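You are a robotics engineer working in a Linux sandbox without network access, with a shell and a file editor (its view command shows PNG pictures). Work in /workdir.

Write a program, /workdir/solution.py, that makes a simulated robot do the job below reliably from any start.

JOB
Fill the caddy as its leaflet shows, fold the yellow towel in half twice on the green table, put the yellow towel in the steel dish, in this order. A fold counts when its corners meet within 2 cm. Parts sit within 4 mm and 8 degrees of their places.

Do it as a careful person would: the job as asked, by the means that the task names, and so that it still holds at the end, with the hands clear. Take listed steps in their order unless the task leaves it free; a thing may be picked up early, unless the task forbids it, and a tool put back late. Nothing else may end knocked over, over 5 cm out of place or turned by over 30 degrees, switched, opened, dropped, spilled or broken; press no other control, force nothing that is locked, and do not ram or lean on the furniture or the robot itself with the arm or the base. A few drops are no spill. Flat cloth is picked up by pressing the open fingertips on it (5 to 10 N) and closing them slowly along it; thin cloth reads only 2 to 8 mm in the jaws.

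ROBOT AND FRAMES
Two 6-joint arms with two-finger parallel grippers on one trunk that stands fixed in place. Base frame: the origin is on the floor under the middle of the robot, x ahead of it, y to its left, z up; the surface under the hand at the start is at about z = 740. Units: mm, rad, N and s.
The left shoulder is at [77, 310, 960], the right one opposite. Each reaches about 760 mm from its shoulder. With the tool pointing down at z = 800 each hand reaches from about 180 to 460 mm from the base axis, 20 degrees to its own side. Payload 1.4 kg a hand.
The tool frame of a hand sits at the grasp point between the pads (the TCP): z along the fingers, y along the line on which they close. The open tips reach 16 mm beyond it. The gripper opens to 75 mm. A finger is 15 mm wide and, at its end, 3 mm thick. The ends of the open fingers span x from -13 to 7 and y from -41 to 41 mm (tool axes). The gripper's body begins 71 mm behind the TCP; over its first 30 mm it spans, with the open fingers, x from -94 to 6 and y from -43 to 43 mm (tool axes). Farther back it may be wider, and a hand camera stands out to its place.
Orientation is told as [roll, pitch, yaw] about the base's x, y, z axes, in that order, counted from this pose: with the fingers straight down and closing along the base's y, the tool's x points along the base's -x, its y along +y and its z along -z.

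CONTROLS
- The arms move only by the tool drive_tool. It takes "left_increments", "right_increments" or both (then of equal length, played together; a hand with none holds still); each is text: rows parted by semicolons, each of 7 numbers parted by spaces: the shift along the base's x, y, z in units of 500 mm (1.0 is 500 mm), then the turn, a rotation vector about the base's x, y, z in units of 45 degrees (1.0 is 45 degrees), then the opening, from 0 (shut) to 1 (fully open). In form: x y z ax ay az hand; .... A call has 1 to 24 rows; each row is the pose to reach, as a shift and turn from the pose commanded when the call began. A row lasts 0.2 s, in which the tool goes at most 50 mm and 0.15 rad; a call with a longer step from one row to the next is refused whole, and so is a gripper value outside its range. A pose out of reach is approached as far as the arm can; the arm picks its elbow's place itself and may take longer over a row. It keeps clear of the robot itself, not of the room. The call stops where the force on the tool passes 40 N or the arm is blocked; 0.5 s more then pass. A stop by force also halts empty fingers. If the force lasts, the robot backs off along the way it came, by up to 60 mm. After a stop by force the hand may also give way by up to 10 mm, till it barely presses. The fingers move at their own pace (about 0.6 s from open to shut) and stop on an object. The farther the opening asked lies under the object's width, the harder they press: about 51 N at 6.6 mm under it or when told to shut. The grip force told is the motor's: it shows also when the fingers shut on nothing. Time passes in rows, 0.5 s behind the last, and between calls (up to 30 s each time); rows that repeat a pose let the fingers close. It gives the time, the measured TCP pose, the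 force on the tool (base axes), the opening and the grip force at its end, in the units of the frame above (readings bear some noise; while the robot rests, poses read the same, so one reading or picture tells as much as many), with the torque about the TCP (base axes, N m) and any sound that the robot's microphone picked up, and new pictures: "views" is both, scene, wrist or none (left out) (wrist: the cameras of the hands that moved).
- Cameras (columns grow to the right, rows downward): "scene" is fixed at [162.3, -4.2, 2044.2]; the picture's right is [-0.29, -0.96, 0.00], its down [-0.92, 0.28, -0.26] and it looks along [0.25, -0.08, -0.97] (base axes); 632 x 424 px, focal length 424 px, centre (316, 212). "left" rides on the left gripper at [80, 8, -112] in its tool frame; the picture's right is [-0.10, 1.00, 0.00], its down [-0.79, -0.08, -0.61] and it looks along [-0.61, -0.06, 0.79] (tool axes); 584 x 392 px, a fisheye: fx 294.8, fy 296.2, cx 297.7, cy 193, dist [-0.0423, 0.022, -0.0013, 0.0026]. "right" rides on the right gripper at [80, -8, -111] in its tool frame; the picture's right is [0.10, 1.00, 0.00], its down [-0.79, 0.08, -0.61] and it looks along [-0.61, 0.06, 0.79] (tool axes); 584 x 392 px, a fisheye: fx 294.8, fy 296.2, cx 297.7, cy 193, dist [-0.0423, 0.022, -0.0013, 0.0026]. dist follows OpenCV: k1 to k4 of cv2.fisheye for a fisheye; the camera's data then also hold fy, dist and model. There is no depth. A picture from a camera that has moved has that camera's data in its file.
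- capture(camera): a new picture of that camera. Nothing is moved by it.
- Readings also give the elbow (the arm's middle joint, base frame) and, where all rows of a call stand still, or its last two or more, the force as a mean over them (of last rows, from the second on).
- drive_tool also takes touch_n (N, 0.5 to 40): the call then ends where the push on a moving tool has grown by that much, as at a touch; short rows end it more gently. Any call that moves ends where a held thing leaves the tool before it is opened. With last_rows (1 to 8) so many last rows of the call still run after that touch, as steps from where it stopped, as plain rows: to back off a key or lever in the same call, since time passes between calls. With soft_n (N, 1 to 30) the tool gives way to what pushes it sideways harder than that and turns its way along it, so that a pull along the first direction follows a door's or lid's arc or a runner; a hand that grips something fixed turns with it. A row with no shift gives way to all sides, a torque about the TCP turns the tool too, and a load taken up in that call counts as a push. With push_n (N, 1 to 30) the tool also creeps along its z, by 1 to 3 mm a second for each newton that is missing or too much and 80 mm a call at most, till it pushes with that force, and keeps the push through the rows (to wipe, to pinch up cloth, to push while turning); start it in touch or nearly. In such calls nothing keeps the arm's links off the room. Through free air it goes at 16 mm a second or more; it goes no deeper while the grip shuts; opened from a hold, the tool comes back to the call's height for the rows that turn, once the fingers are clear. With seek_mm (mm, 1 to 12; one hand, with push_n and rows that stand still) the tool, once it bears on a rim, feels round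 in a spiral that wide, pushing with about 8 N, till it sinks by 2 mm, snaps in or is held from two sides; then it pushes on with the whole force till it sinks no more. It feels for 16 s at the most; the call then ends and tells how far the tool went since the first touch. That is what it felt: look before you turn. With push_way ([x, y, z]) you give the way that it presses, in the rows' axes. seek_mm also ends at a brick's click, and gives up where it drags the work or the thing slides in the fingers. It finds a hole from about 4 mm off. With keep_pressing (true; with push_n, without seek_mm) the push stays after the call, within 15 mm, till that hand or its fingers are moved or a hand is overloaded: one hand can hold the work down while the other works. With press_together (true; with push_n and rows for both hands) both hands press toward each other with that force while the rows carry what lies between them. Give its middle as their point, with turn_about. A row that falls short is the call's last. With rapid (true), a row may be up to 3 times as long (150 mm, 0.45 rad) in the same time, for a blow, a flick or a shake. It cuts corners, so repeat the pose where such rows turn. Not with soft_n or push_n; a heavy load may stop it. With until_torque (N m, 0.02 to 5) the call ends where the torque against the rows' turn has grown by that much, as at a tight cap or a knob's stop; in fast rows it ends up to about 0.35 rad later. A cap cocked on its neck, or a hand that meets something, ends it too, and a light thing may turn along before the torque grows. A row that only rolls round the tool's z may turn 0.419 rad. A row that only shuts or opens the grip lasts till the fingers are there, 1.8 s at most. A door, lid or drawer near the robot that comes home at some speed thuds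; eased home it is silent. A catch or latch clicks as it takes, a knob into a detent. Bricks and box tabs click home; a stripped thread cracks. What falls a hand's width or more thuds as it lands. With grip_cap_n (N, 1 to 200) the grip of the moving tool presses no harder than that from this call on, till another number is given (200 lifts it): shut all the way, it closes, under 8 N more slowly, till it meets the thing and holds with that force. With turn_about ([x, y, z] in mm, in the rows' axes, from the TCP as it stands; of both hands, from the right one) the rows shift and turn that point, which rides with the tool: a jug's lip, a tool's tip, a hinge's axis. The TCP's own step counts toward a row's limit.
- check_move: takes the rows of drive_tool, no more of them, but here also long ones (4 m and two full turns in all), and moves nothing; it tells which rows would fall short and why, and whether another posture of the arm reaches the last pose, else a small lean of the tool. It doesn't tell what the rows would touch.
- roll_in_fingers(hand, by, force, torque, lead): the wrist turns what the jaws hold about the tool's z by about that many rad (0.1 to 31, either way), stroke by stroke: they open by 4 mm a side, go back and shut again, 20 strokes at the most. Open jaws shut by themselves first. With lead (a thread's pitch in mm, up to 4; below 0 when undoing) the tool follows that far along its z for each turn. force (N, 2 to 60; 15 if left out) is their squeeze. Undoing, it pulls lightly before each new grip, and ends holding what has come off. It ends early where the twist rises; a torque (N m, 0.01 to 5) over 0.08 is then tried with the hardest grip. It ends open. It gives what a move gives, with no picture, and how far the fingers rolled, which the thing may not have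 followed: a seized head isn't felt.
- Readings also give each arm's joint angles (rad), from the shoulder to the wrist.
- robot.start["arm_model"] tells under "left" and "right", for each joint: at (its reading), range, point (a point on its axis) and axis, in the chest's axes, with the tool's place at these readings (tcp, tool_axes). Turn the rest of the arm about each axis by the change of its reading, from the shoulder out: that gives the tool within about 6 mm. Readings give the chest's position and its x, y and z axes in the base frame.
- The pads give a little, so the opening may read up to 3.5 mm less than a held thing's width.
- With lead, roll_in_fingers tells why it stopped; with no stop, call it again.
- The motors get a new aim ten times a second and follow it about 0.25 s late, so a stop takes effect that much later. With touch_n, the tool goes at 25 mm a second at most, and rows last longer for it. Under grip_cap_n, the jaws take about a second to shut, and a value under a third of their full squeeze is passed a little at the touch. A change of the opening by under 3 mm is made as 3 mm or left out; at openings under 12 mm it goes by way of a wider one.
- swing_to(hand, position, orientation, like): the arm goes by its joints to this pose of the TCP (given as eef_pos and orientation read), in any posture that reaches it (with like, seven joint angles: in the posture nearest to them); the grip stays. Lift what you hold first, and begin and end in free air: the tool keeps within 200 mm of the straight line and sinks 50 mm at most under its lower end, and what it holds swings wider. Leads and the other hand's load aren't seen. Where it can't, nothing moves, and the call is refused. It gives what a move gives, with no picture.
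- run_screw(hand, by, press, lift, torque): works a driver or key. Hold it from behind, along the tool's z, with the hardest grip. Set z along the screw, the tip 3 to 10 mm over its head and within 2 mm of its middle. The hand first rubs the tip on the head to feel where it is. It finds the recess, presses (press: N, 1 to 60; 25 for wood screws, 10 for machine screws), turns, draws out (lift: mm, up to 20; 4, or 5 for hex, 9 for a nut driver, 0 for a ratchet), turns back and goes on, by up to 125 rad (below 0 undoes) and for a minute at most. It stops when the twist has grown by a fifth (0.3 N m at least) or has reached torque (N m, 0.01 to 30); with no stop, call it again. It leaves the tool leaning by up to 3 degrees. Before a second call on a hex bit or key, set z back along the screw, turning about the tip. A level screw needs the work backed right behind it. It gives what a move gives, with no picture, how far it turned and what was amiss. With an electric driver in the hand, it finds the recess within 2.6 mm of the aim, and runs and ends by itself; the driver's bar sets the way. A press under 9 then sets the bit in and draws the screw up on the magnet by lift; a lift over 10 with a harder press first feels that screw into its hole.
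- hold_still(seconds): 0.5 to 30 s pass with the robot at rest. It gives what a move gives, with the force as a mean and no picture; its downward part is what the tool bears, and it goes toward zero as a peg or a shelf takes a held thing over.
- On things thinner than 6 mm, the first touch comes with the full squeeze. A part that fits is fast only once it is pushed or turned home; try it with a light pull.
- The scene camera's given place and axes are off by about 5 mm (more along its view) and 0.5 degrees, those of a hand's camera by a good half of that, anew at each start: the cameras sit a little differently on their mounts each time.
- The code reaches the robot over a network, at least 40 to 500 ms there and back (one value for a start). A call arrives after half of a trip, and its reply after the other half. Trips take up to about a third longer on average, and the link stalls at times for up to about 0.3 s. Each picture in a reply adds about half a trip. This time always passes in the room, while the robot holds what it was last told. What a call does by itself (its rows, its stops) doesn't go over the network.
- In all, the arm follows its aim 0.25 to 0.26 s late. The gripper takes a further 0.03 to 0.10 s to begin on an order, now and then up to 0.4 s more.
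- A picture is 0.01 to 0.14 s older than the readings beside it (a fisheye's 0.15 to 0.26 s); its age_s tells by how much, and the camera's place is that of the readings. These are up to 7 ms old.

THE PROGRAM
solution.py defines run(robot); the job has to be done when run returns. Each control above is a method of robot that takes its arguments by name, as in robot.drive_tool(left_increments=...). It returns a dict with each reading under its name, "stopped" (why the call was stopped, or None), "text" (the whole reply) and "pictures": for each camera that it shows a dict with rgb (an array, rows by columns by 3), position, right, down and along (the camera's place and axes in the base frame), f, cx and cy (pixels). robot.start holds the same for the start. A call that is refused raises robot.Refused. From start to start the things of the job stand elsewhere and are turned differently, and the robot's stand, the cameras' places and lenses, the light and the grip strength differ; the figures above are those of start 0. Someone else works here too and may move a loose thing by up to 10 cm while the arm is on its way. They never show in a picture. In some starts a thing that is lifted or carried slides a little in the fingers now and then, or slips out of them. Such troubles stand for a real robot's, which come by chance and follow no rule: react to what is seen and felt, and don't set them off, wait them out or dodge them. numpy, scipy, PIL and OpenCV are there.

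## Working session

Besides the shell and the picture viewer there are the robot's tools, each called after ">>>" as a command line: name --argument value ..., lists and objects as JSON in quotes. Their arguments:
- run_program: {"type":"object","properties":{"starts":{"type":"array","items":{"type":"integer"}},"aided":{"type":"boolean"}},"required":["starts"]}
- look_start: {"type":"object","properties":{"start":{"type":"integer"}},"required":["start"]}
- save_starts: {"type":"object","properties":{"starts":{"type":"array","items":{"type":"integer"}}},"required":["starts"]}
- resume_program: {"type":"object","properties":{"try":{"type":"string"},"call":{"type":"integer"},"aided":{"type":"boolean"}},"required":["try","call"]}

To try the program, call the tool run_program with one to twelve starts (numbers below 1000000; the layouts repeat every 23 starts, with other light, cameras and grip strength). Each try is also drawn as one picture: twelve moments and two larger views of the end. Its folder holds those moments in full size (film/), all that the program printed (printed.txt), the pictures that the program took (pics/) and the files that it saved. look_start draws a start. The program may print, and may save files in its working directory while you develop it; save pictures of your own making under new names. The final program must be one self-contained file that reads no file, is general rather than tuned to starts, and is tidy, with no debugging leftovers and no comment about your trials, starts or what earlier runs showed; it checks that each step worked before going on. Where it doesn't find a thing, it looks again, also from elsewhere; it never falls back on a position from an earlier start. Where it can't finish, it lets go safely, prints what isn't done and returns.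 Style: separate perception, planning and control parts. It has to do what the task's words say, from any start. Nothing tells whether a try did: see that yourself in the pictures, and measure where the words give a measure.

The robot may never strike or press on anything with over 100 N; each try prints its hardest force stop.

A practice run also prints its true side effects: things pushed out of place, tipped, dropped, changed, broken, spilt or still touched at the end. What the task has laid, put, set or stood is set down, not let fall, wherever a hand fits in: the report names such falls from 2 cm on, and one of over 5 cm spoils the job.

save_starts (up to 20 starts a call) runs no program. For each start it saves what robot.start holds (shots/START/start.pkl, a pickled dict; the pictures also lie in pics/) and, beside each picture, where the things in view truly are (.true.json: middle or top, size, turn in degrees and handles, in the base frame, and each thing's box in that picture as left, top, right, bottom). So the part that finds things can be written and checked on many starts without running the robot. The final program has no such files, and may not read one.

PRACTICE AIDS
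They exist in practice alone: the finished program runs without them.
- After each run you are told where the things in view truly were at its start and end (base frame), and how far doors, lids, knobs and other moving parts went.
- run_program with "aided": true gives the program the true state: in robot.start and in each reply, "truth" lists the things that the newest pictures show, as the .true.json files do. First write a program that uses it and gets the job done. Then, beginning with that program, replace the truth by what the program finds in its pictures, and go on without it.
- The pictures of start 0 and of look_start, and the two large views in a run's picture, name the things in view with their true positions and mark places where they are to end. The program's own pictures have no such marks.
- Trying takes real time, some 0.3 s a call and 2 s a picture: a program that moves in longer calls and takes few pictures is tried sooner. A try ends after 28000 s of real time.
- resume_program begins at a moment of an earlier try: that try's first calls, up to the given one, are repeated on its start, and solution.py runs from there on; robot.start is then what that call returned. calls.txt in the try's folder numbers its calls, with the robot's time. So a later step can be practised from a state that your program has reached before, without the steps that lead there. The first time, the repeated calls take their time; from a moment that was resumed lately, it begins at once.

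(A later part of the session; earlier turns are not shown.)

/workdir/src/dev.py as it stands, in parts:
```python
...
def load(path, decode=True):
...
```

```bash
cd /workdir && cat src/d_scene.py src/e_space.py src/e_transfer.py
```

```text
from d_towel import *  # build: drop

# ======================================================================================
# Perception: the scene as a whole
# ======================================================================================
# The plate that carries the arms reaches out over the table.
PLATE = Block.box(Pose((0.0, 0.0, 841.0), np.eye(3)), (168.0, 500.0, 16.0))
HOLE_DEPTH = 17.0
# Where each part belongs, in the leaflet's order: its hole, and its foot's height above that hole's floor.
SEATS = {"bowl": ("bowl", 0.0), "soap": ("bowl", 4.0), "lid": ("bowl", 36.0), "wax": ("wax", 0.0),
         "oil": ("oil", 0.0), "talc": ("talc", 0.0), "flask": ("flask", 0.0), "brush": ("brush", 0.0)}


def seat_in_caddy(name):
    hole, rise = SEATS[name]
    return Pose((*CADDY_HOLES[hole][:2], rise - HOLE_DEPTH), np.eye(3))


class Scene:
    """Where the things are, kept up to date from the views."""

    def __init__(self, calibration):
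        self.calibration = calibration
        self.things = {}
        self.seated = {}
        self.lost = set()

    @property
    def empty_holes(self):
        return [name for name in CADDY_HOLES if name not in self.seated]

    def seat(self, name):
        return self.calibration.caddy @ seat_in_caddy(name)

    def hidden(self, *but, held=()):
        return hidden_by([thing for name, thing in self.things.items() if name not in but] + [PLATE, *held])

    def follow_caddy(self):
        caddy = self.calibration.caddy
        half_height = (CADDY_TOP - TABLE_Z) / 2
        self.things["caddy"] = Block.box(caddy.shifted(-half_height * UP), (*CADDY_HALF, half_height))
        for name, place in self.seated.items():
            self.things[name] = Solid(SHAPES[name], caddy @ place)

    def align(self, view, held=()):
        """Place the view exactly, by the caddy and the table's edges. Tells whether the caddy was where it is thought to be."""
        found = self.calibration.absorb(view, self.empty_holes, self.hidden("caddy", held=held))
        if self.calibration.has_caddy:
            self.follow_caddy()
        return found

    def find_caddy(self, views, held=()):
        """Search the views for the caddy (near its last place, if it had one), and confirm it by its edges."""
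        calibration = self.calibration
        known, last = calibration.has_caddy, calibration.state[calibration.CADDY].copy()
        grid = Grid(last[:2] - 250.0, last[:2] + 250.0, 3.0) if known else Grid((50.0, -750.0), (800.0, 750.0), 4.0)
        yaws = last[2] + np.arange(-0.9, 0.91, 0.075) if known else np.arange(0.0, 2 * math.pi, 0.1)
        for view in views:
            score, place = search_caddy(view, grid, yaws, self.empty_holes)
            if score > 0.3:
                calibration.set_caddy(place)
                self.follow_caddy()
                if self.align(view, held):
                    return True
        calibration.set_caddy(last)
        calibration.has_caddy = known
        self.follow_caddy()
        return False

    def free_feet(self, views, middle=None, reach=None):
        """Places on the table that the views show as not bare and that no large thing takes up."""
        points = table_grid(self.calibration, 5.0).points(TABLE_Z).reshape(-1, 3)
        keep = top_view(views, points, "table") < 0.62
        keep &= np.any([np.isfinite(view.colours(points)[:, 0]) for view in views], axis=0)
        for name in {"caddy", "dish", "leaflet"} & set(self.things):
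            keep &= self.things[name].distance(points + 5.0 * UP) > 3.0
        return points[keep if middle is None else keep & (np.linalg.norm(points - middle, axis=1) < reach)]

    def find_part(self, name, views, feet):
        """Search these places for a loose part; tells whether it was found."""
        for _ in range(3):
            score, foot = search_part(views, SHAPES[name], feet) if len(feet) else (0.0, None)
            if score < 0.3:
                break
            near = sorted(views, key=lambda view: -part_evidence(view, SHAPES[name], foot[None])[1][0])[:3]
            part, share = fit_part(near, Solid.standing(SHAPES[name], foot), on_level(4.0), self.hidden(name, "towel"))
            if share > 0.45:
                self.things[name] = part
                self.lost.discard(name)
                return True
            feet = feet[np.linalg.norm(feet - foot, axis=1) > 15.0]
        self.lost.add(name)
        return False

    def take_in(self, views, in_hand=()):
        """Find everything anew in views of the whole table."""
        self.things = {}
        for view in views:
            self.calibration.place(view)
        if not self.find_caddy(views):
            self.things = {}
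            return
        for view in views:
            self.align(view)
        if not self.calibration.has_table:
            self.calibration.set_table(search_table(views))
            for view in views + views:
                self.align(view)
        for name, search in (("dish", search_dish), ("leaflet", search_leaflet)):
            thing = search(views, self.calibration)
            self.things.update({name: thing} if thing else {})
        feet = self.free_feet(views)
        for name in SEATS:
            if name not in self.seated and name not in in_hand:
                self.find_part(name, views, feet)
        towel = TowelMap(self.calibration.table.p, TABLE_HALF[1], 4.0)
        for view in views:
            towel.add(view)
        if towel.area:
            self.things["towel"] = Heap(towel)

    def check_parts(self, view, held=()):
        """See whether the loose parts that the view should show are still there, and follow those that are not."""
        for name in [name for name in SEATS if name in self.things and name not in self.seated]:
            part = self.things[name]
            axis = part.pose.to_world(np.outer((0.1, 0.5, 0.9), part.shape.height * UP))
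            agreement, weight = part_evidence(view, part.shape, part.pose.p[None])
            if weight[0] < 0.45 or self.hidden(name, held=held)(view.camera.pose.p, axis).any():
                continue
            fitted, share = fit_part([view], part, on_level(3.0), self.hidden(name, held=held))
            if share > 0.45:
                self.things[name] = fitted
            elif agreement[0] < 0.25:
                self.find_part(name, [view], self.free_feet([view], part.pose.p, 130.0))
from d_scene import *  # build: drop

# ======================================================================================
# Planning: free space, routes and viewpoints
# ======================================================================================
FULL_OPENING = 75.0
TIP_REACH = 19.0
ROW_STEP, ROW_TURN = 45.0, 0.13


def other(side):
    return SIDES[1 - SIDES.index(side)]


def straight(start, end, step=ROW_STEP, turn=ROW_TURN):
    """Poses along a straight line, at most `step` mm and `turn` rad apart."""
    twist = start.twist_to(end)
    count = max(1, math.ceil(max(np.linalg.norm(twist[:3]) / step, np.linalg.norm(twist[3:]) / turn) - 1e-6))
    return [start.nudged(twist * (k + 1) / count) for k in range(count)]


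@functools.lru_cache(maxsize=None)
def hand_balls(side, opening):
    """The hand as balls (x, y, z, radius) in its tool frame."""
    balls = []
    for sign in (1.0, -1.0):
        for z in (TIP_REACH - 2, 8.0, 0.0, -8.0, -16.0, -24.0, -32.0, -42.0, -54.0):
            thick, far = finger_thickness(z), finger_far_edge(z)
            for share in np.linspace(0.0, 1.0, 2 + int((6.0 - far) / 12)):
                x = 5.0 + share * (far - 4.0)
                balls.append((x, sign * (opening / 2 + 1.0 + thick * (1.0 - 0.6 * share) - 2.0), z, 2.0))
                balls.append((x, sign * (opening / 2 + 2.0), z, 2.0))
    balls += [(x, y, -72.0, 13.0) for x in np.linspace(-88, -5, 6) for y in np.linspace(-38, 38, 6)]
    balls += [(-44.0, 0.0, z, 33.0) for z in (-105.0, -135.0, -165.0)]
    across = 8.0 if side == "left" else -8.0
    balls += [(x, across, -122.0, 7.0) for x in np.linspace(-5, 65, 6)] + [(88.0, across, -121.0, 22.0)]
    return np.array(balls)


def tip_pose(point, axes):
    """The hand with these axes whose fingertips reach down to `point`."""
    tips = axes @ np.array([0.0, 0.0, TIP_REACH])
    lowest = tips[2] - 6.5 * abs(axes[2, 0])
    return Pose(np.asarray(point, float) - (tips[0], tips[1], lowest), axes)


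class Space:
    """What the arms must keep clear of, and ways for them that do."""

    def __init__(self, scene):
        self.scene, self.calibration = scene, scene.calibration
        self.kinematics = {side: errors.kinematics for side, errors in self.calibration.errors.items()}
        post = Shape((0, 0), (68, 0, "black"), (68, 300, "black"), (0, 300, "black"))
        self.body = [PLATE, Block.box(Pose((-60.0, 0.0, 1300.0), np.eye(3)), (60.0, 60.0, 600.0))]
        self.body += [Solid.standing(post, self.kinematics[side].base) for side in SIDES]
        self.arms = {}

    def reaches(self, side, pose, least=0.04):
        kinematics = self.kinematics[side]
        margin = kinematics.margin(pose)
        if margin < least - 0.1 or margin > least + 0.25:
            return margin > least
        return kinematics.margin(self.calibration.reading_for(side, pose)) > least

    def balls(self, side, pose, opening, load=None):
        """The hand, what it holds (balls in the tool frame), the wrist and the forearm as balls."""
        hand = hand_balls(side, round(opening))
        hand = hand if load is None else np.vstack([hand, load])
        kinematics = self.kinematics[side]
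        joints = kinematics.chain(kinematics.inverse(pose)[0])[1]
        links = [joints[3] + share * (joints[2] - joints[3]) for share in np.linspace(0.0, 0.8, 5)]
        links += [joints[4], (joints[3] + joints[4]) / 2]
        return np.vstack([np.column_stack([pose.to_world(hand[:, :3]), hand[:, 3]]),
                          np.column_stack([links, np.full(len(links), 38.0)])])

    def note_arm(self, side, pose, opening):
        self.arms[side] = self.balls(side, pose, opening)

    @staticmethod
    def gap(first, second):
        """The least distance between two sets of balls."""
        return float(np.min(distance.cdist(first[:, :3], second[:, :3]) - first[:, 3:] - second[:, 3]))

    def clearance(self, side, pose, opening, load=None, ignore=()):
        """The least distance from the arm to the things, the robot's body and (unless ignored) the other arm."""
        balls = self.balls(side, pose, opening, load)
        gaps = [min(thing.gap(balls) for thing in self.body)]
        if gaps[0] < 35.0:
            as_read = self.balls(side, self.calibration.reading_for(side, pose), opening)
            gaps.append(min(thing.gap(as_read) for thing in self.body) - 6.0)
        gaps += [thing.gap(balls) for name, thing in self.scene.things.items() if name not in ignore]
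        bulky = balls[balls[:, 3] > 5.0]
        gaps.append(np.min(bulky[:, 2] - bulky[:, 3]) - TABLE_Z)
        if other(side) in self.arms and "arm" not in ignore:
            gaps.append(self.gap(balls, self.arms[other(side)]) - 10.0)
        return float(min(gaps))

    def lifted(self, side, pose, z):
        """The pose at another height, drawn back toward the shoulder as far as reach demands."""
        back = -heading(self.kinematics[side].azimuth(pose.p))
        for retreat in np.arange(0.0, 200.0, 12.0):
            trial = Pose(at_height(pose.p + retreat * back, z), pose.R)
            if self.reaches(side, trial):
                return trial
        return None

    def sweep(self, side, start, end):
        """Poses on the way that the joints take from one pose to another, with the height kept even."""
        kinematics = self.kinematics[side]
        first, last = kinematics.inverse(start)[0], kinematics.inverse(end)[0]
        count = max(len(straight(start, end)), math.ceil(np.abs(last - first)[0] * 550 / ROW_STEP),
                    math.ceil(np.abs(last - first)[3:].max() / ROW_TURN * 0.8))
        poses = []
        for share in np.arange(1, count) / count:
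            pose = kinematics.forward(first + share * (last - first))
            level = Pose(at_height(pose.p, start.p[2] + share * (end.p[2] - start.p[2])), pose.R)
            poses.append(level if kinematics.margin(level) > 0.12 else pose)
        return poses + [end]

    def route(self, side, start, goal, opening, load=None, ignore=(), margin=18.0):
        """True poses that lead from start to goal, as low as the things between them allow; None if none do."""
        ends = [self.clearance(side, pose, opening, load, ignore) for pose in (start, goal)]
        best = (-np.inf, None)
        low, high = sorted((start.p[2], goal.p[2]))
        for z in [None] + [z for z in np.arange(low + 30.0, max(high, 1000.0) + 31.0, 35.0)]:
            first, last = (pose if z is None or pose.p[2] >= z else self.lifted(side, pose, z)
                           for pose in (start, goal))
            if first is None or last is None:
                continue
            way = (straight(start, first) if first is not start else []) + self.sweep(side, first, last)
            way += straight(last, goal) if last is not goal else []
            slack = np.inf
            for before, after in zip([start] + way, way):
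                for pose in (before.toward(after, 0.5), after):
                    need = min(margin, *(end - 1.0 + 0.15 * np.linalg.norm((pose.p - place.p)[:2])
                                         for end, place in zip(ends, (start, goal))))
                    slack = min(slack, self.clearance(side, pose, opening, load, ignore) - need)
                if slack < best[0]:
                    break
            if slack > best[0] and all(self.reaches(side, pose, 0.0) for pose in way):
                best = (slack, way)
            if best[0] >= 0.0:
                break
        return best[1] if best[0] > -0.5 * margin else None

    def viewpoint(self, side, points, heights, near=None, avoid=(), turns=(0.0, 0.5, -0.5, 1.1, -1.1, 1.6, -1.6)):
        """The hand pose whose camera shows most of the points, seen steeply; None if there is none."""
        mount, kinematics = self.calibration.mounts[side], self.kinematics[side]
        middle = points.mean(axis=0)
        azimuth = kinematics.azimuth(middle)
        trials = []
        for turn, tilt, height, aim in itertools.product(turns, (-0.15, 0.0, 0.2, 0.4, 0.6, 0.8), heights,
                                                         (0.15, 0.3, 0.45)):
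            axes = rot_z(azimuth) @ rot((0.0, -tilt, 0.0)) @ rot_z(turn) @ FINGERS_DOWN
            sight = axes @ np.array([-math.sin(aim), 0.0, math.cos(aim)])
            eye = middle + sight * height / sight[2]
            pose = Pose(eye - axes @ mount.p, axes)
            if sight[2] > -0.4 or kinematics.margin(pose) < 0.0:
                continue
            local = (points - eye) @ axes
            ahead, across = np.arctan2(-local[:, 0], local[:, 2]), np.arctan2(local[:, 1], local[:, 2])
            shown = (ahead > 0.05) & (ahead < 0.52) & (np.abs(across) < 0.8)
            steep = (eye - points)[:, 2] / np.linalg.norm(eye - points, axis=1)
            score = np.mean(shown * steep) - 0.02 * abs(turn) - 0.05 * abs(aim - 0.3)
            score -= 0.0 if near is None else 1e-4 * np.linalg.norm(pose.p - near.p)
            score -= sum(0.5 for seen in avoid if np.linalg.norm(seen - eye) < 70.0)
            trials.append((score, pose))
        for score, pose in sorted(trials, key=lambda trial: -trial[0]):
            if self.reaches(side, pose) and self.clearance(side, pose, FULL_OPENING) > 25.0:
                return pose
        return None
from e_space import *  # build: drop

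# ======================================================================================
# Planning: taking a part from one place to another
# ======================================================================================
# Heights above a part's foot: of the fingertips, and of the middle of the stretch that the pads hold.
GRIPS = {"bowl": (25.0, 34.0), "soap": (15.0, 21.0), "lid": (12.5, 19.5), "wax": (34.0, 44.0),
         "oil": (27.0, 37.0), "talc": (45.0, 57.0), "flask": (38.0, 50.0), "brush": (64.0, 77.0)}
HOLES_BEYOND = 215.0
TILTS = (-0.15, 0.0, 0.12, 0.25, 0.4, 0.55, 0.7, 0.85)
TURNS = np.radians([0, 15, -15, 30, -30, 45, -45, 60, -60, 75, -75, 90, -90, 105, -105])


def grip_width(name):
    return 2 * SHAPES[name].radius_at(GRIPS[name][1])


def grip_pose(name, foot, yaw, tilt):
    """The hand that holds the upright part with its foot at this point."""
    tips, middle = GRIPS[name]
    hand = tip_pose(np.asarray(foot) + tips * UP, hand_axes(yaw, tilt))
    z = np.arange(FINGER_TIP, -15.0, -0.5)
    pad = hand.to_world(np.stack([np.maximum((6.5 + finger_far_edge(z)) / 2, -5.0), 0 * z, z], axis=1))
    centre = pad[np.argmin(np.abs(pad[:, 2] - foot[2] - middle))]
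    return hand.shifted(at_height(foot - centre, 0.0))


class Stop:
    """Where a hand takes or leaves a part: its pose, the pose above it, its opening, and how good that is."""

    def __init__(self, pose, above, opening, merit):
        self.pose, self.above, self.opening, self.merit = pose, above, opening, merit
        self.shortfall = 0.0


class Transfer:
    def __init__(self, side, pick, merit):
        self.side, self.pick, self.merit = side, pick, merit


def best_of(choices):
    return max(filter(None, choices), key=lambda choice: choice.merit, default=None)


class TransferPlanner:
    """Chooses the hand, its tilt and its turns at both ends so that the part stays upright and nothing is touched."""

    def __init__(self, space):
        self.space, self.scene = space, space.scene

    def stop(self, side, name, pose, plays, ignore=(), least=3.0):
        """The stop at this pose, with the fingers clear of the part by the widest of the plays that fits; or None."""
        space, kinematics = self.space, self.space.kinematics[side]
        above = pose.shifted((SHAPES[name].height - GRIPS[name][0] + 18.0) * UP)
        if not space.reaches(side, pose, 0.12) or not space.reaches(side, above, 0.06):
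            return None
        ease = 5.0 * min(kinematics.margin(above), 0.4) - 1.2 * abs(kinematics.inverse(pose)[0][5])
        for play in plays:
            opening = min(FULL_OPENING, grip_width(name) + 2 * play)
            room = min(space.clearance(side, place, opening, ignore=(name, "arm", "towel", *ignore))
                       for place in (pose, pose.toward(above, 0.5), above))
            if room >= least + 0.5 * (play - plays[-1]):
                towel = self.scene.things.get("towel")
                soft = 0.0 if towel is None else min(0.0, towel.gap(space.balls(side, pose, opening)))
                return Stop(pose, above, opening, min(room, 10.0) + play + 0.2 * soft + ease)
        return None

    def pick(self, side, name, tilt):
        """The best stop at the part, which stands upright or nearly so."""
        part = self.scene.things[name].pose
        yaws = self.space.kinematics[side].azimuth(part.p) + TURNS
        lean = Pose(part.p, rot(np.cross(UP, part.R[:, 2])))
        ignore = ("bowl",) if name in ("soap", "lid") and part.p[2] > TABLE_Z + 5.0 else ()
        return best_of(self.stop(side, name, lean @ grip_pose(name, np.zeros(3), yaw, tilt), (8.0, 5.0), ignore)
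                       for yaw in yaws)

    def upright_poses(self, side, foot, grip):
        """Hand poses all round that hold the part, gripped at `grip` in the tool frame, upright on this point."""
        hand = Pose(foot, np.eye(3)) @ grip.inverse()
        first = self.space.kinematics[side].azimuth(foot) - bearing(np.cross(hand.R[:, 1], UP))
        return [Pose(foot, rot_z(first + turn)) @ grip.inverse() for turn in TURNS]

    def place(self, side, name, grip):
        """The best stop that leaves the part in its seat, or as little short of it as the fingers can go."""
        seat = self.scene.seat(name).p
        if name != "soap":
            ignore = ("caddy", "bowl") if name == "lid" else ("caddy",)
            return best_of(self.stop(side, name, pose, (6.0, 3.5), ignore) for pose in self.upright_poses(side, seat, grip))
        for shortfall in np.arange(0.0, 24.1, 3.0):
            stop = best_of(self.stop(side, name, pose, (1.5,), least=1.0)
                           for pose in self.upright_poses(side, seat + shortfall * UP, grip)[::2])
            if stop is not None:
                stop.shortfall, stop.merit = shortfall, stop.merit - 0.5 * shortfall - 8.0 * (shortfall > 16.0)
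                return stop
        return None

    def free_spots(self, name):
        """Places on the table where the part could stand clear of the other things, the handiest first."""
        spots = Grid((260.0, -350.0), (500.0, 450.0), 30.0).points(TABLE_Z).reshape(-1, 3)
        room = np.min([thing.distance(spots + 8.0 * UP) for key, thing in self.scene.things.items() if key != name]
                      + [self.scene.calibration.inside_table(spots) - 30.0], axis=0) - SHAPES[name].radius
        handy = np.minimum(room, 60.0) - 0.15 * np.linalg.norm((spots - (350.0, 100.0, 0.0))[:, :2], axis=1)
        return [spots[k] for k in np.argsort(-handy) if room[k] > 20.0]

    def set_down(self, side, name, grip):
        """The best stop that leaves the part upright on a free spot of the table."""
        for spot in self.free_spots(name)[:12]:
            stop = best_of(self.stop(side, name, pose, (6.0,)) for pose in self.upright_poses(side, spot, grip))
            if stop is not None:
                return stop
        return None

    def caddy_pull(self):
        """The hand, its pose on the wall at the bowl's hole, and the shift that gets the holes clear of the plate.

        None if they are clear as it is.
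        """
        space, caddy = self.space, self.scene.calibration.caddy
        need = HOLES_BEYOND - min(self.scene.seat(name).p[0] for name in CADDY_HOLES)
        if need < 7.0:
            return None
        x, y, radius = CADDY_HOLES["bowl"]
        wall = caddy.to_world(((x - radius - CADDY_HALF[0]) / 2, y, -11.0))
        hand = tip_pose(wall, hand_axes(bearing(caddy.R[:, 1] * np.sign(caddy.R[0, 1])), -0.1))
        rim = np.column_stack([caddy.to_world(caddy_outline(()).points) - 15.0 * UP, np.ones(len(caddy_outline(()).points))])
        parts = [thing for name, thing in self.scene.things.items() if name not in ("caddy", "towel")]
        pulls = []
        for side, ahead, across in itertools.product(SIDES, (1.0, 0.7), (0.0, 15.0, -15.0, 30.0, -30.0)):
            shift = np.array([ahead * need, across, 0.0])
            if all(space.reaches(side, hand.shifted(step)) for step in (shift, 40.0 * UP)):
                room = min(thing.gap(rim + (*shift, 0.0)) for thing in parts)
                room = min(room, space.clearance(side, hand.shifted(shift), 40.0, ignore=("caddy", "towel", "arm")) + 8.0)
                merit = min(room, 20.0) + 20.0 * ahead - 0.1 * abs(across) + 5.0 * min(space.kinematics[side].margin(hand), 0.5)
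                pulls.append((merit, side, hand, shift))
        return max(pulls, key=lambda pull: pull[0])[1:] if pulls else None

    def transfer(self, name, shunned=()):
        """The best way to take the part so that it can be put in its seat, or else be set down somewhere handier."""
        picks = [(side, tilt, self.pick(side, name, tilt)) for side, tilt in itertools.product(SIDES, TILTS)]
        for finish in (self.place, self.set_down):
            transfers = []
            for side, tilt, pick in picks:
                end = pick and finish(side, name, pick.pose.inverse() @ self.scene.things[name].pose)
                if end:
                    merit = pick.merit + end.merit - 6.0 * abs(tilt - 0.1) - 6.0 * shunned.count(side)
                    transfers.append(Transfer(side, pick, merit))
            if transfers:
                return best_of(transfers)
        return None
```

```bash
cd /workdir && cat src/c_things.py | head -230; cat src/dev.py w/sol_caddy.py w/ev.py w/pics.py
```

```text
from b_calib import *  # build: drop

# ======================================================================================
# Perception: solid things on the table
# ======================================================================================
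# Each colour as mean and spread of log(red/green), log(blue/green) and log(green).
COLOURS = {
    "table": ((-0.21, -0.14, 4.92), (0.05, 0.04, 0.2)),
    "mirror": ((-0.2, -0.18, 4.5), (0.1, 0.08, 0.3)),
    "steel": ((0.0, -0.03, 5.0), (0.06, 0.07, 0.35)),
    "inside": ((0.02, -0.06, 4.6), (0.06, 0.06, 0.3)),
    "white": ((-0.02, 0.01, 5.3), (0.06, 0.06, 0.25)),
    "mint": ((-0.08, -0.08, 5.1), (0.05, 0.05, 0.25)),
    "cream": ((0.05, -0.16, 5.0), (0.06, 0.07, 0.28)),
    "paper": ((0.05, -0.08, 5.15), (0.06, 0.06, 0.25)),
    "pink": ((0.23, 0.0, 5.2), (0.06, 0.06, 0.35)),
    "teal": ((-0.68, -0.08, 4.3), (0.22, 0.07, 0.25)),
    "blue": ((-0.27, 0.52, 4.05), (0.14, 0.24, 0.3)),
    "yellow": ((0.16, -0.62, 5.15), (0.06, 0.15, 0.25)),
    "green": ((-0.55, -0.32, 4.65), (0.14, 0.1, 0.25)),
    "amber": ((0.48, -0.42, 4.3), (0.18, 0.2, 0.27)),
    "brown": ((0.37, -0.38, 4.5), (0.09, 0.12, 0.33)),
    "tan": ((0.17, -0.3, 4.82), (0.06, 0.07, 0.25)),
    "black": ((-0.07, -0.02, 3.95), (0.1, 0.1, 0.35)),
}
COLOUR_NAMES = list(COLOURS)
COLOUR_MEANS, COLOUR_SPREADS = np.array(list(COLOURS.values())).transpose(1, 0, 2)
TABLE_COLOUR, MIRROR_COLOUR, NOTHING = 0, 1, -1


def tones(rgb):
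    logs = np.log(rgb + 10.0)
    return np.stack([logs[..., 0] - logs[..., 1], logs[..., 2] - logs[..., 1], logs[..., 1]], axis=-1)


def likeness(rgb, colour):
    """How well pixels suit a colour (an index, or an array of them): from 0 to 1."""
    return (1.0 + np.sum(((tones(rgb) - COLOUR_MEANS[colour]) / COLOUR_SPREADS[colour]) ** 2, axis=-1) / 8.0) ** -3


def line_of_sight(eye, points):
    """Unit rays from the eye to the points, and their lengths."""
    rays = np.asarray(points, float) - eye
    lengths = np.linalg.norm(rays, axis=-1)
    return rays / lengths[..., None], lengths


class Thing:
    """Something that takes up room: it tells its distance from points, and which points it hides from an eye."""

    def gap(self, balls):
        return np.min(self.distance(balls[:, :3]) - balls[:, 3])


class Block(Thing):
    """A convex solid, given by the normals of its faces and their distances from the pose's origin."""

    def __init__(self, pose, normals, distances):
        self.pose, self.normals, self.distances = pose, np.array(normals, float), np.array(distances, float)

    @staticmethod
    def box(pose, half):
        return Block(pose, np.vstack([np.eye(3), -np.eye(3)]), np.tile(half, 2))

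    def distance(self, points):
        return np.max(self.pose.to_local(points) @ self.normals.T - self.distances, axis=-1)

    def hides(self, eye, points, slack=2.0):
        start = self.normals @ self.pose.to_local(eye) - self.distances - slack
        rise = self.pose.to_local(points) @ self.normals.T - self.distances - slack - start
        share = -start / np.where(np.abs(rise) < 1e-9, 1e-9, rise)
        enter, leave = np.where(rise < 0, share, 0.0).max(axis=-1), np.where(rise < 0, 1.0, share).min(axis=-1)
        return enter < np.minimum(leave, 0.97)


class Shape:
    """A round body, outlined by (radius, height, colour of the stretch that ends there) from its foot up."""

    def __init__(self, *outline):
        self.corners = np.array([corner[:2] for corner in outline], float)
        self.colours = np.array([COLOUR_NAMES.index(corner[2]) for corner in outline[1:]] + [NOTHING])
        self.radius, self.height = self.corners.max(axis=0)
        self.outside = self.corners[:int(np.argmax(self.corners[:, 1])) + 1]

    def balls(self):
        """Small balls (x, y, z, radius) all over the outside."""
        levels = np.unique(np.round([*np.arange(0.0, self.height, 12.0), *self.outside[:, 1]]))
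        rings = [Curve.circle((0.0, 0.0, z), self.radius_at(z + 0.3) - 1.0, int(self.radius / 2) + 4).points for z in levels]
        return np.column_stack([np.vstack(rings), np.full(sum(map(len, rings)), 1.5)])

    def radius_at(self, z):
        return np.interp(z, self.outside[:, 1], self.outside[:, 0])

    def cast(self, eye, rays):
        """How far unit rays from the eye (own frame) go till they meet the body, and the colours that they meet."""
        (r0, z0), (dr, dz) = self.corners[:-1].T, np.diff(self.corners, axis=0).T
        dz = np.where(np.abs(dz) < 0.01, 0.01, dz)
        radius, growth = r0 + dr / dz * (eye[2] - z0), dr / dz * rays[..., 2:]
        a = np.sum(rays[..., :2] ** 2, axis=-1, keepdims=True) - growth ** 2
        b = (rays[..., :2] @ eye[:2])[..., None] - radius * growth
        square = b * b - a * (eye[:2] @ eye[:2] - radius ** 2)
        depths = np.full(square.shape, np.inf)
        for sign in (1.0, -1.0):
            depth = (sign * np.sqrt(np.maximum(square, 0.0)) - b) / np.where(np.abs(a) < 1e-12, 1e-12, a)
            share = (eye[2] + depth * rays[..., 2:] - z0) / dz
            depths = np.where((square > 0) & (share >= 0) & (share <= 1) & (depth > 0), np.minimum(depth, depths), depths)
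        depth = depths.min(axis=-1)
        return depth, self.colours[np.where(np.isfinite(depth), depths.argmin(axis=-1), -1)]

    def curves(self, eye):
        """The rims, and the lines along which the sides turn away from the eye (own frame)."""
        curves = [Curve.circle((0.0, 0.0, z), r, int(2.5 * r) + 8) for r, z in self.corners if r > 0]
        for (r0, z0), (r1, z1) in zip(self.outside[:-1], self.outside[1:]):
            cosine = (r0 + (r1 - r0) * (eye[2] - z0) / max(z1 - z0, 1e-6)) / math.hypot(eye[0], eye[1])
            for sign in (1.0, -1.0) if abs(cosine) < 1 and z1 - z0 > 2.5 else ():
                spoke = heading(bearing(eye) + sign * math.acos(cosine))
                ends = r0 * spoke + z0 * UP, r1 * spoke + z1 * UP
                curves.append(Curve.line(0.9 * ends[0] + 0.1 * ends[1], 0.1 * ends[0] + 0.9 * ends[1], spoke, 2.5))
        return Curve.join(curves)

    @functools.lru_cache(maxsize=None)
    def spots(self, elevation):
        """Points that a far eye toward +x sees at this elevation, on the body and just beside it, with their colours."""
        back, up = rot((0.0, -elevation, 0.0))[:, [0, 2]].T
        span = 2 * self.radius * math.sin(elevation) + self.height * math.cos(elevation)
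        step = math.sqrt(2 * self.radius * span / 55)
        plane = np.mgrid[-14:15, -14:15].transpose(1, 2, 0) * step @ np.array([(0.0, 1.0, 0.0), up])
        eye = self.height / 2 * UP + 350.0 * back
        rays = line_of_sight(eye, plane + self.height / 2 * UP)[0]
        depth, colours = self.cast(eye, rays)
        gap, nearest = ndimage.distance_transform_edt(colours == NOTHING, return_indices=True)
        beside = (gap > 1.1) & (gap < 2.1) & (np.indices(gap.shape).sum(axis=0) % 2 == 0)
        points = eye + rays * depth[tuple(nearest)][..., None]
        return points[gap == 0], colours[gap == 0], points[beside], colours[tuple(nearest)][beside]


SHAPES = {
    "bowl": Shape((0, 0), (21, 0, "mirror"), (23.5, 4, "mirror"), (23.5, 20, "mirror"), (28.6, 25, "mirror"),
                  (29, 40.8, "mirror"), (27.7, 42.3, "white"), (26, 41.4, "white"), (26, 27, "inside"), (20.5, 22, "inside"),
                  (20.5, 4, "inside"), (0, 4, "inside")),
    "soap": Shape((0, 0), (17, 0, "pink"), (18.6, 2.6, "pink"), (18.6, 23.3, "pink"), (16.7, 26, "pink"), (0, 26, "pink")),
    "lid": Shape((0, 0), (24.7, 0, "mirror"), (24.7, 5.8, "mirror"), (29.7, 6.2, "mirror"), (29.7, 7, "white"),
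                 (6.9, 11.1, "white"), (6.9, 24.2, "brown"), (5.5, 26, "brown"), (0, 26, "brown")),
    "wax": Shape((0, 0), (10.3, 0, "teal"), (10.9, 0.8, "teal"), (10.9, 33.8, "teal"), (9.9, 33.8, "teal"),
                 (9.9, 52.6, "white"), (7.5, 55.9, "white"), (0, 55.9, "white")),
    "oil": Shape((0, 0), (10.8, 0, "blue"), (11.4, 0.9, "blue"), (11.4, 18.2, "blue"), (11.4, 39.9, "cream"),
                 (11.4, 44.6, "blue"), (7.6, 49.8, "blue"), (8.5, 50.4, "yellow"), (8.5, 63.2, "yellow"),
                 (7.9, 63.8, "yellow"), (0, 63.8, "yellow")),
    "talc": Shape((0, 0), (13.2, 0, "steel"), (14, 1.3, "steel"), (14, 19.5, "steel"), (14, 57.5, "mint"),
                  (14, 65.6, "steel"), (14.1, 65.7, "green"), (14.1, 72.9, "green"), (11.8, 75.1, "green"),
                  (0, 75.1, "green")),
    "flask": Shape((0, 0), (17, 0, "amber"), (18, 1.8, "amber"), (18, 21, "amber"), (18, 51.6, "cream"),
                   (18, 60.8, "amber"), (7.8, 72.6, "amber"), (7.8, 75.8, "amber"), (10.4, 76.1, "black"),
                   (10.4, 88.8, "black"), (9.5, 90, "black"), (0, 90, "black")),
    "brush": Shape((0, 0), (14.1, 0, "black"), (15, 1.4, "black"), (15, 21, "black"), (12.4, 31.8, "black"),
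                   (14.1, 40.5, "black"), (12.3, 46.6, "black"), (9.8, 46.8, "black"), (16.7, 80.8, "tan"),
                   (11.2, 88.7, "tan"), (0, 91, "tan")),
}


class Solid(Thing):
    """A round body at its place."""

    def __init__(self, shape, pose):
        self.shape, self.pose = shape, pose

    @staticmethod
    def standing(shape, point, z=TABLE_Z):
        return Solid(shape, Pose(at_height(point, z), np.eye(3)))

    def distance(self, points):
        local = self.pose.to_local(points)
        spot = np.stack([np.hypot(local[..., 0], local[..., 1]), local[..., 2]], axis=-1)
        offsets, sides = spot[..., None, :] - self.shape.corners[:-1], np.diff(self.shape.corners, axis=0)
        share = np.clip(np.sum(offsets * sides, axis=-1) / (np.sum(sides ** 2, axis=-1) + 1e-9), 0.0, 1.0)
        gap = np.linalg.norm(offsets - share[..., None] * sides, axis=-1).min(axis=-1)
        level = offsets[..., 1] / np.where(sides[:, 1] == 0, 1e-9, sides[:, 1])
        walls_beyond = np.sum((level >= 0) & (level < 1) & (offsets[..., 0] < level * sides[:, 0]), axis=-1)
        return np.where(walls_beyond % 2, -gap, gap)

    def gap(self, balls):
        local = self.pose.to_local(balls[:, :3])
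        rough = np.maximum(np.hypot(local[:, 0], local[:, 1]) - self.shape.radius, local[:, 2] - self.shape.height)
        rough -= balls[:, 3]
        return rough.min() if rough.min() > 30.0 else min(30.0, super().gap(balls[rough <= 30.0]))

    def hides(self, eye, points, slack=2.0):
        eye = self.pose.to_local(eye)
        rays, lengths = line_of_sight(eye, self.pose.to_local(points))
        middle = self.shape.height / 2 * UP - eye
        near = np.linalg.norm(np.cross(rays, middle), axis=-1) < math.hypot(self.shape.height / 2, self.shape.radius) + slack
        hidden = np.zeros(lengths.shape, bool)
        for shift in np.array([(1, 0, 0.7), (-1, 0, 0.7), (0, 1, -0.7), (0, -1, -0.7)]) * slack if near.any() else ():
            hidden[near] |= self.shape.cast(eye + shift, rays[near])[0] < lengths[near] - slack - 1.0
        return hidden


def hidden_by(things):
    """A test of which points these things hide from an eye."""
    def hidden(eye, points):
        return np.any([np.zeros(np.shape(points)[:-1], bool)] + [thing.hides(eye, points) for thing in things], axis=0)
    return hidden


def part_evidence(view, shape, feet):
    """For each place of the foot: how well the view agrees with the part (-1 to 1), and the weight of that."""
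    sight, lengths = line_of_sight(view.camera.pose.p, feet + shape.height / 2 * UP)
    levels = np.round(np.arcsin(-sight[:, 2]) / 0.2).astype(int)
    agreement, weight = np.zeros(len(feet)), np.zeros(len(feet))
    for level in np.unique(levels[(levels >= 2) & (lengths < 650)]):
        chosen = (levels == level) & (lengths < 650)
        back = -sight[chosen] * (1, 1, 0) / (np.hypot(sight[chosen, 0], sight[chosen, 1])[:, None] + 1e-9)
        axes = np.stack([back, np.cross(UP, back), np.broadcast_to(UP, back.shape)], axis=1)
        on, on_colours, beside, beside_colours = shape.spots(min(level * 0.2, 1.5))
        on, on_colours = on[on_colours != MIRROR_COLOUR], on_colours[on_colours != MIRROR_COLOUR]
        inner, outer = (view.colours(feet[chosen, None] + points @ axes) for points in (on, beside))
        shares = np.bincount(on_colours)[on_colours] ** -0.5
        shares /= shares.sum()
        fits = np.sqrt(likeness(inner, on_colours)) * (1.0 - likeness(inner, TABLE_COLOUR))
        spills = np.sqrt(likeness(outer, beside_colours)) * (1.0 - np.sqrt(likeness(outer, TABLE_COLOUR)))
        seen = np.isfinite(fits) @ shares
        agreement[chosen] = np.nan_to_num(fits) @ shares / (seen + 1e-6) - 0.7 * np.nan_to_num(spills).mean(axis=1)
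        weight[chosen] = seen ** 2 * (300.0 / np.maximum(lengths[chosen], 250.0)) ** 2
    return agreement, weight


def search_part(views, shape, feet):
    """The likeliest of these places for the part's foot: how well the views agree with it, and the place."""
    def scores(places):
        agreement, weight = np.array([part_evidence(view, shape, places) for view in views]).transpose(1, 0, 2)
"""Development-only helpers (recording)."""
import pickle, cv2, numpy as np, time
class Recorder:
    def __init__(self, robot):
        self._r = robot; self.Refused = robot.Refused; self.start = robot.start; self.n = 0
        self.f = open('log.pkl', 'wb'); self._save('start', {}, robot.start); self.last = robot.start; self.truth = {}
        self._truth(robot.start); REC[0] = self
    def _truth(self, r):
        t = r.get('truth')
        if t:
            for th in (t['things'] if isinstance(t, dict) else t):
                self.truth[th['name']] = dict(th, call=self.n)
    def _save(self, name, kw, r):
        r = dict(r); r['pictures'] = {c: dict(p, rgb=cv2.imencode('.png', p['rgb'])[1]) for c, p in r.get('pictures', {}).items()}
        pickle.dump((self.n, name, kw, r), self.f); self.f.flush()
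    def __getattr__(self, name):
        fn = getattr(self._r, name)
        def call(**kw):
            self.n += 1
            r = fn(**kw); self._save(name, kw, r); self._truth(r); self.last = r
            return r
        return call
def load(path, decode=True):
    out = []
    with open(path, 'rb') as f:
        while True:
            try: n, name, kw, r = pickle.load(f)
            except (EOFError, pickle.UnpicklingError): break
            if decode:
                for p in r['pictures'].values(): p['rgb'] = cv2.imdecode(p['rgb'], 1)
            out.append((n, name, kw, r))
    return out
REC=[None]
def note(*a):
    np.set_printoptions(precision=1,suppress=True,linewidth=170)
    with open('dbg.txt','a') as f: print(REC[0].n if REC[0] else '',*[round(float(x),2) if isinstance(x,(float,np.floating)) else x for x in a],file=f)
import sys; sys.path.insert(0,'/workdir/src')
from h_caddy import *
import dev,pickle
def run(robot):
    robot=dev.Recorder(robot); op=Operator(robot); op.survey(); work=CaddyWork(op); note('lost',op.scene.lost)
    ok=work.fill()
    for s in SIDES: op.park(s)
    op.rig.robot=None; pickle.dump((op,robot.n,robot.truth),open('state_caddy.pkl','wb')); print('filled',ok,robot.n)
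"""events: true moves of things between captures"""
import sys,glob; sys.path.insert(0,'/workdir/src'); import dev,numpy as np
for run in sorted(glob.glob(f'/workdir/runs/{sys.argv[1]}')):
    print(run[14:]); last={}; th=float(sys.argv[2]) if len(sys.argv)>2 else 8; only=sys.argv[3].split(',') if len(sys.argv)>3 else None
    for n,name,kw,r in dev.load(run+'/log.pkl',False):
        if r.get('stopped'): print('  ',n,'STOP',r['stopped'][:70])
        for t in r.get('truth',[]) or []:
            if 'centre' not in t or (only and not any(o in t['name'] for o in only)): continue
            c=np.array(t['centre']); k=t['name']
            if k in last and np.linalg.norm(c-last[k][1])>th: print('  ',last[k][0],'->',n,k,last[k][1].astype(int),c.astype(int),'tilt',t.get('tilt')); last[k]=(n,c)
            last[k]=(n,last[k][1] if k in last else c)
import sys,glob; sys.path.insert(0,'/workdir/src'); sys.path.insert(0,'/workdir/w')
import dev,cv2; from mont import mont
# usage: pics.py run[,run..] from to [cols] [scale] [cams]
runs=sys.argv[1].split(','); a,b=int(sys.argv[2]),int(sys.argv[3]); cols=int(sys.argv[4]) if len(sys.argv)>4 else 4; sc=float(sys.argv[5]) if len(sys.argv)>5 else .75
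cams=sys.argv[6] if len(sys.argv)>6 else 'slr'
ims=[];lab=[]
for run in runs:
  for n,name,kw,r in dev.load(f'/workdir/runs/{run}/log.pkl',False):
    if a<=n<=b:
        for c,p in r['pictures'].items():
            if c[0] in cams: ims.append(cv2.imdecode(p['rgb'],1)[...,::-1].copy()); lab.append(f'{run[-7:]} {n}{c[0]}')
mont(ims,cols,'/workdir/w/a.png',scale=sc,labels=lab); print(len(ims))
```

```bash
cd /workdir && for s in 3 14 16; do echo "== $s"; grep -v "grip " runs/016_start$s/dbg.txt | cut -c1-170 | head -40; done
```

```text
== 3
15 lost set()
20 pull [17.5  0.   0. ] 19.1 [-0.9  0.6  0.4]
24 pulled [243.6 107.5   4.7]
24 == bowl left 7 48.2
26 sight bowl 0.8 [264.2 283.5 740.5] [263.9 284.7 740. ] True
28 gripped bowl 55.7 [-0.3 -0.8  0.2]
29 place bowl 0.0 69.66 18.0
31 hover bowl [ 2.6  0.3 13.6] True
32 enter bowl [ 0.4 -0.2 -7. ] [ 0.4 -0.2 -0.2]
33 down bowl [ -0.6   0.7 -16.3] [-0.4  1.1  3.8]
36 seated bowl 0.74 0.71 [-0.7  0.7  0.3] 0.26 True
36 == soap left 7 74.8
38 sight soap 0.85 [421.2 152.3 739.6] [419.5 151.7 740. ] None
41 gripped soap 32.2 [-0.6  0.4  0.9]
42 place soap 12.0 40.2 -1.17
44 hover soap [ 1.1  1.5 12.5] True
45 enter soap [ 0.6  0.3 -5.9] [0.1 0.4 0. ]
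46 down soap [  0.   -0.7 -25.5] [ 0.6  0.6 -0.5]
49 seated soap 0.0 0.0 [0. 0. 0.] 0.0 True
49 TROUBLE the soap does not sit in its seat
90 TROUBLE the soap cannot be found
124 TROUBLE the soap cannot be found
158 TROUBLE the soap cannot be found
192 TROUBLE the soap cannot be found
226 TROUBLE the soap cannot be found
260 TROUBLE the soap cannot be found
== 14
15 lost set()
20 pull [42.1  0.   0. ] 19.2 [-0.3 -0.5  1.7]
24 pulled [230.3 -18.7   1.7]
28 pull [7.4 0.  0. ] 19.2 [ 0.8 -1.   2. ]
32 pulled [232.  -19.8   1.7]
32 == bowl left 7 54.9
34 sight bowl 0.87 [315.3 160.2 741. ] [315.8 162.4 740. ] True
36 gripped bowl 55.9 [-0.5  1.  -0. ]
37 place bowl 0.0 69.66 18.0
39 hover bowl [-1.8  0.4 11.9] True
40 enter bowl [ 0.3  0.1 -3.7] [ 0.  -0.8  1.6]
41 down bowl [ 0.5 -1.3 -4.3] [ 1.4 -2.2  1.3]
43 hover bowl [0.3 2.4 6. ] True
44 enter bowl [ 1.1  0.2 -6.7] [-0.7  1.8 -0.9]
45 down bowl [  1.2   0.2 -17. ] [-0.2  0.1  1.9]
48 seated bowl 0.79 0.71 [-0.7  0.4  0.4] 0.36 True
48 == soap left 7 86.1
50 sight soap 0.87 [482.   41.6 739.3] [483.1  43.2 740. ] None
53 gripped soap 32.5 [-1.4  1.2 -1.7]
54 place soap 12.0 40.2 -1.2
56 hover soap [ 1.   0.4 13.6] True
57 enter soap [-0.2 -0.4 -8.1] [ 3.1 -3.9 -1. ]
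58 down soap [  0.9  -0.8 -24.1] [-0.1  0.1 -0.2]
61 seated soap 0.69 0.88 [ 0.5 -3.3 -6. ] 4.23 True
61 TROUBLE the soap does not sit in its seat
62 TROUBLE no hand can take the soap
104 TROUBLE the soap cannot be found
138 TROUBLE the soap cannot be found
172 TROUBLE the soap cannot be found
206 TROUBLE the soap cannot be found
240 TROUBLE the soap cannot be found
== 16
15 lost set()
15 == bowl left 7 16.0
18 sight bowl 0.77 [459.4 479.5 740.9] [457.9 479.9 740. ] None
20 gripped bowl 56.4 [-0.4 -0.3  0.5]
21 place bowl 0.0 69.66 18.0
23 hover bowl [ 0.4  0.8 13.7] True
24 enter bowl [ 0.2 -0.5 -3.8] [-0.5 -0.5  3.5]
25 down bowl [ 1.  -0.5 -4.4] [-0.6  0.7  9.9]
27 hover bowl [-3.2 -0.6  8.4] True
28 enter bowl [ 0.4  0.3 -7.3] [-0.5  0.2  1.2]
29 down bowl [  0.1   0.2 -16.5] [0.1 1.  0.3]
32 seated bowl 0.85 0.85 [-0.3 -0.   0.3] 0.39 True
32 == soap left 7 59.6
34 sight soap 0.0 [488.  280.4 740. ] [488.  280.4 740. ] None
34 TROUBLE the soap is not where it was
37 == soap left 14 67.2
39 sight soap 0.86 [573.8 239.  739.6] [571.7 239.7 740. ] None
41 gripped soap 32.6 [0.5 0.2 0.6]
42 place soap 15.0 40.2 -2.96
44 hover soap [ 0.4 -1.9 12.1] True
45 enter soap [ 1.1  0.3 -5.7] [0.4 0.6 1. ]
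46 down soap [ -0.5   0.3 -22.4] [-0.8  0.5  0.4]
49 seated soap 0.43 0.82 [ 1.5  1.6 -4.1] 5.07 True
49 TROUBLE the soap does not sit in its seat
50 TROUBLE no hand can take the soap
90 TROUBLE the soap cannot be found
124 TROUBLE the soap cannot be found
158 TROUBLE the soap cannot be found
192 TROUBLE the soap cannot be found
```

```bash
cd /workdir && python w/pics.py 016_start3 44 50 3 0.9 && cp w/a.png w/a1.png; python - <<'E'
import sys; sys.path.insert(0,'/workdir/src'); import dev,numpy as np
for run,a,b in (('016_start3',41,50),('016_start9',45,70),('016_start14',54,62)):
    print(run)
    for n,name,kw,r in dev.load(f'/workdir/runs/{run}/log.pkl',False):
        if a<=n<=b:
            tr={t['name']:t for t in r.get('truth',[]) or []}
            print(n,name,np.round(r.get('left_eef_pos',[0]),1),r.get('left_grip_width'),r.get('left_wrist_force'),[(k,t.get('centre'),t.get('tilt')) for k,t in tr.items() if 'soap' in k or 'bowl' in k] if name=='capture' else '', r.get('stopped'))
E
```

```text
2
016_start3
41 drive_tool [418.  156.1 774.1] 32.2 [0.6, 0.6, 0.7]  None
42 capture [0] None None [('lather bowl', [231.0, 176.0, 768.0], 0), ('soap cake', [419.0, 153.0, 753.0], 0), ('bowl lid', [449.0, 227.0, 753.0], 0)] None
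43 drive_tool [231.1 177.9 836.8] 32.2 [1.1, 0.3, 0.3]  None
44 capture [0] None None [('lather bowl', [231.0, 176.0, 768.0], 0), ('soap cake', [233.0, 176.0, 815.0], 0), ('bowl lid', [449.0, 227.0, 753.0], 0)] None
45 drive_tool [230.4 176.7 818.5] 32.2 [0.1, 0.4, 0.0]  None
46 drive_tool [229.9 175.4 799.2] 32.2 [0.6, 0.6, -0.5]  None
47 drive_tool [229.9 175.4 799.1] 38.9 [-0.3, 0.6, -0.2]  None
48 drive_tool [228.6 176.8 825.2] 39.1 [0.7, -0.5, -1.3]  None
49 capture [0] None None [('lather bowl', [229.0, 176.0, 794.0], 2), ('soap cake', [229.0, 175.0, 790.0], 2), ('bowl lid', [449.0, 227.0, 753.0], 0)] None
50 drive_tool [227.7 178.2 862.4] 39.1 [-0.1, -0.4, -2.2]  None
016_start9
45 drive_tool [241.3 265.6 811.2] 55.9 [-0.5, 0.4, -1.1]  None
46 capture [0] None None [('lather bowl', [241.0, 266.0, 796.0], 6), ('soap cake', [293.0, -63.0, 753.0], 0), ('bowl lid', [352.0, 230.0, 753.0], 0)] None
47 drive_tool [246.  264.  798.5] 55.9 [-3.4, 0.4, 8.2]  None
48 drive_tool [242.2 265.8 810.5] 55.9 [-0.4, -0.4, -2.4]  None
49 capture [0] None None [('lather bowl', [241.0, 266.0, 795.0], 6), ('soap cake', [293.0, -63.0, 753.0], 0), ('bowl lid', [352.0, 230.0, 753.0], 0)] None
50 drive_tool [241.1 263.4 798.7] 55.9 [-0.7, 1.4, 10.0]  None
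51 drive_tool [238.9 266.6 809.9] 55.9 [0.6, 1.2, -1.0]  None
52 capture [0] None None [('lather bowl', [238.0, 268.0, 796.0], 5), ('soap cake', [293.0, -63.0, 753.0], 0), ('bowl lid', [352.0, 230.0, 753.0], 0)] None
53 drive_tool [243.7 265.3 797.9] 55.9 [-0.3, 0.7, 6.6]  None
54 drive_tool [241.2 268.1 810.6] 55.9 [-1.5, 0.9, -2.5]  None
55 capture [0] None None [('lather bowl', [239.0, 270.0, 797.0], 7), ('soap cake', [293.0, -63.0, 753.0], 0), ('bowl lid', [352.0, 230.0, 753.0], 0)] None
56 drive_tool [245.5 264.  797.3] 55.9 [-0.5, 0.3, 6.2]  None
57 drive_tool [241.9 267.  808.9] 55.9 [-0.2, -0.3, -1.3]  None
58 drive_tool [374.8   1.3 777.9] 55.9 [-0.2, 0.2, 0.2]  None
59 capture [0] None None [('lather bowl', [368.0, -5.0, 771.0], 6), ('soap cake', [293.0, -63.0, 753.0], 0), ('bowl lid', [352.0, 230.0, 753.0], 0)] None
60 drive_tool [ 3.756e+02 -3.000e-01  7.663e+02] 55.9 [-1.0, 1.4, 1.6]  None
61 drive_tool [ 3.757e+02 -2.000e-01  7.664e+02] 69.5 [0.0, 0.9, 0.3]  None
62 drive_tool [375.4   1.  799.1] 69.5 [0.8, 0.2, -0.9]  None
63 capture [0] None None [('lather bowl', [371.0, -6.0, 761.0], 0), ('soap cake', [293.0, -63.0, 753.0], 0), ('bowl lid', [352.0, 230.0, 753.0], 0)] None
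64 drive_tool [374.6   2.8 836.3] 69.5 [-0.2, 0.2, -1.6]  None
65 drive_tool [256.8 513.1 956.8] 69.5 [-0.4, -0.1, 0.1]  None
66 drive_tool [256.7 513.3 957. ] 69.5 [-0.2, 0.6, -0.7]  None
67 capture [0] None None [('lather bowl', [284.0, 2.0, 761.0], 0), ('soap cake', [293.0, -63.0, 753.0], 0), ('bowl lid', [352.0, 230.0, 753.0], 0)] None
68 drive_tool [256.8 513.2 957. ] 69.5 [0.3, 0.6, 0.1]  None
69 drive_tool [256.9 513.3 957.2] 69.5 [0.5, 0.2, 0.2]  None
70 drive_tool [291.4  12.2 822.9] 73.7 [0.7, 1.3, 0.5]  None
016_start14
54 capture [0] None None [('lather bowl', [253.0, -86.0, 768.0], 0), ('soap cake', [486.0, 39.0, 753.0], 0)] None
55 drive_tool [253.  -86.1 842.7] 32.5 [0.2, -1.6, -0.1]  None
56 capture [0] None None [('lather bowl', [253.0, -86.0, 768.0], 0), ('soap cake', [253.0, -85.0, 816.0], 0)] None
57 drive_tool [251.6 -87.5 821. ] 32.5 [3.1, -3.9, -1.0]  None
58 drive_tool [252.4 -88.3 805. ] 32.5 [-0.1, 0.1, -0.2]  None
59 drive_tool [252.7 -88.1 805. ] 40.6 [0.3, 0.8, -0.3]  None
60 drive_tool [253.  -86.8 829.2] 40.6 [-0.1, -0.3, 0.0]  None
61 capture [0] None None [('lather bowl', [254.0, -86.0, 768.0], 0), ('soap cake', [254.0, -86.0, 764.0], 0)] None
62 drive_tool [252.7 -85.2 865.3] 40.6 [0.5, -0.6, 0.0]  None
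```

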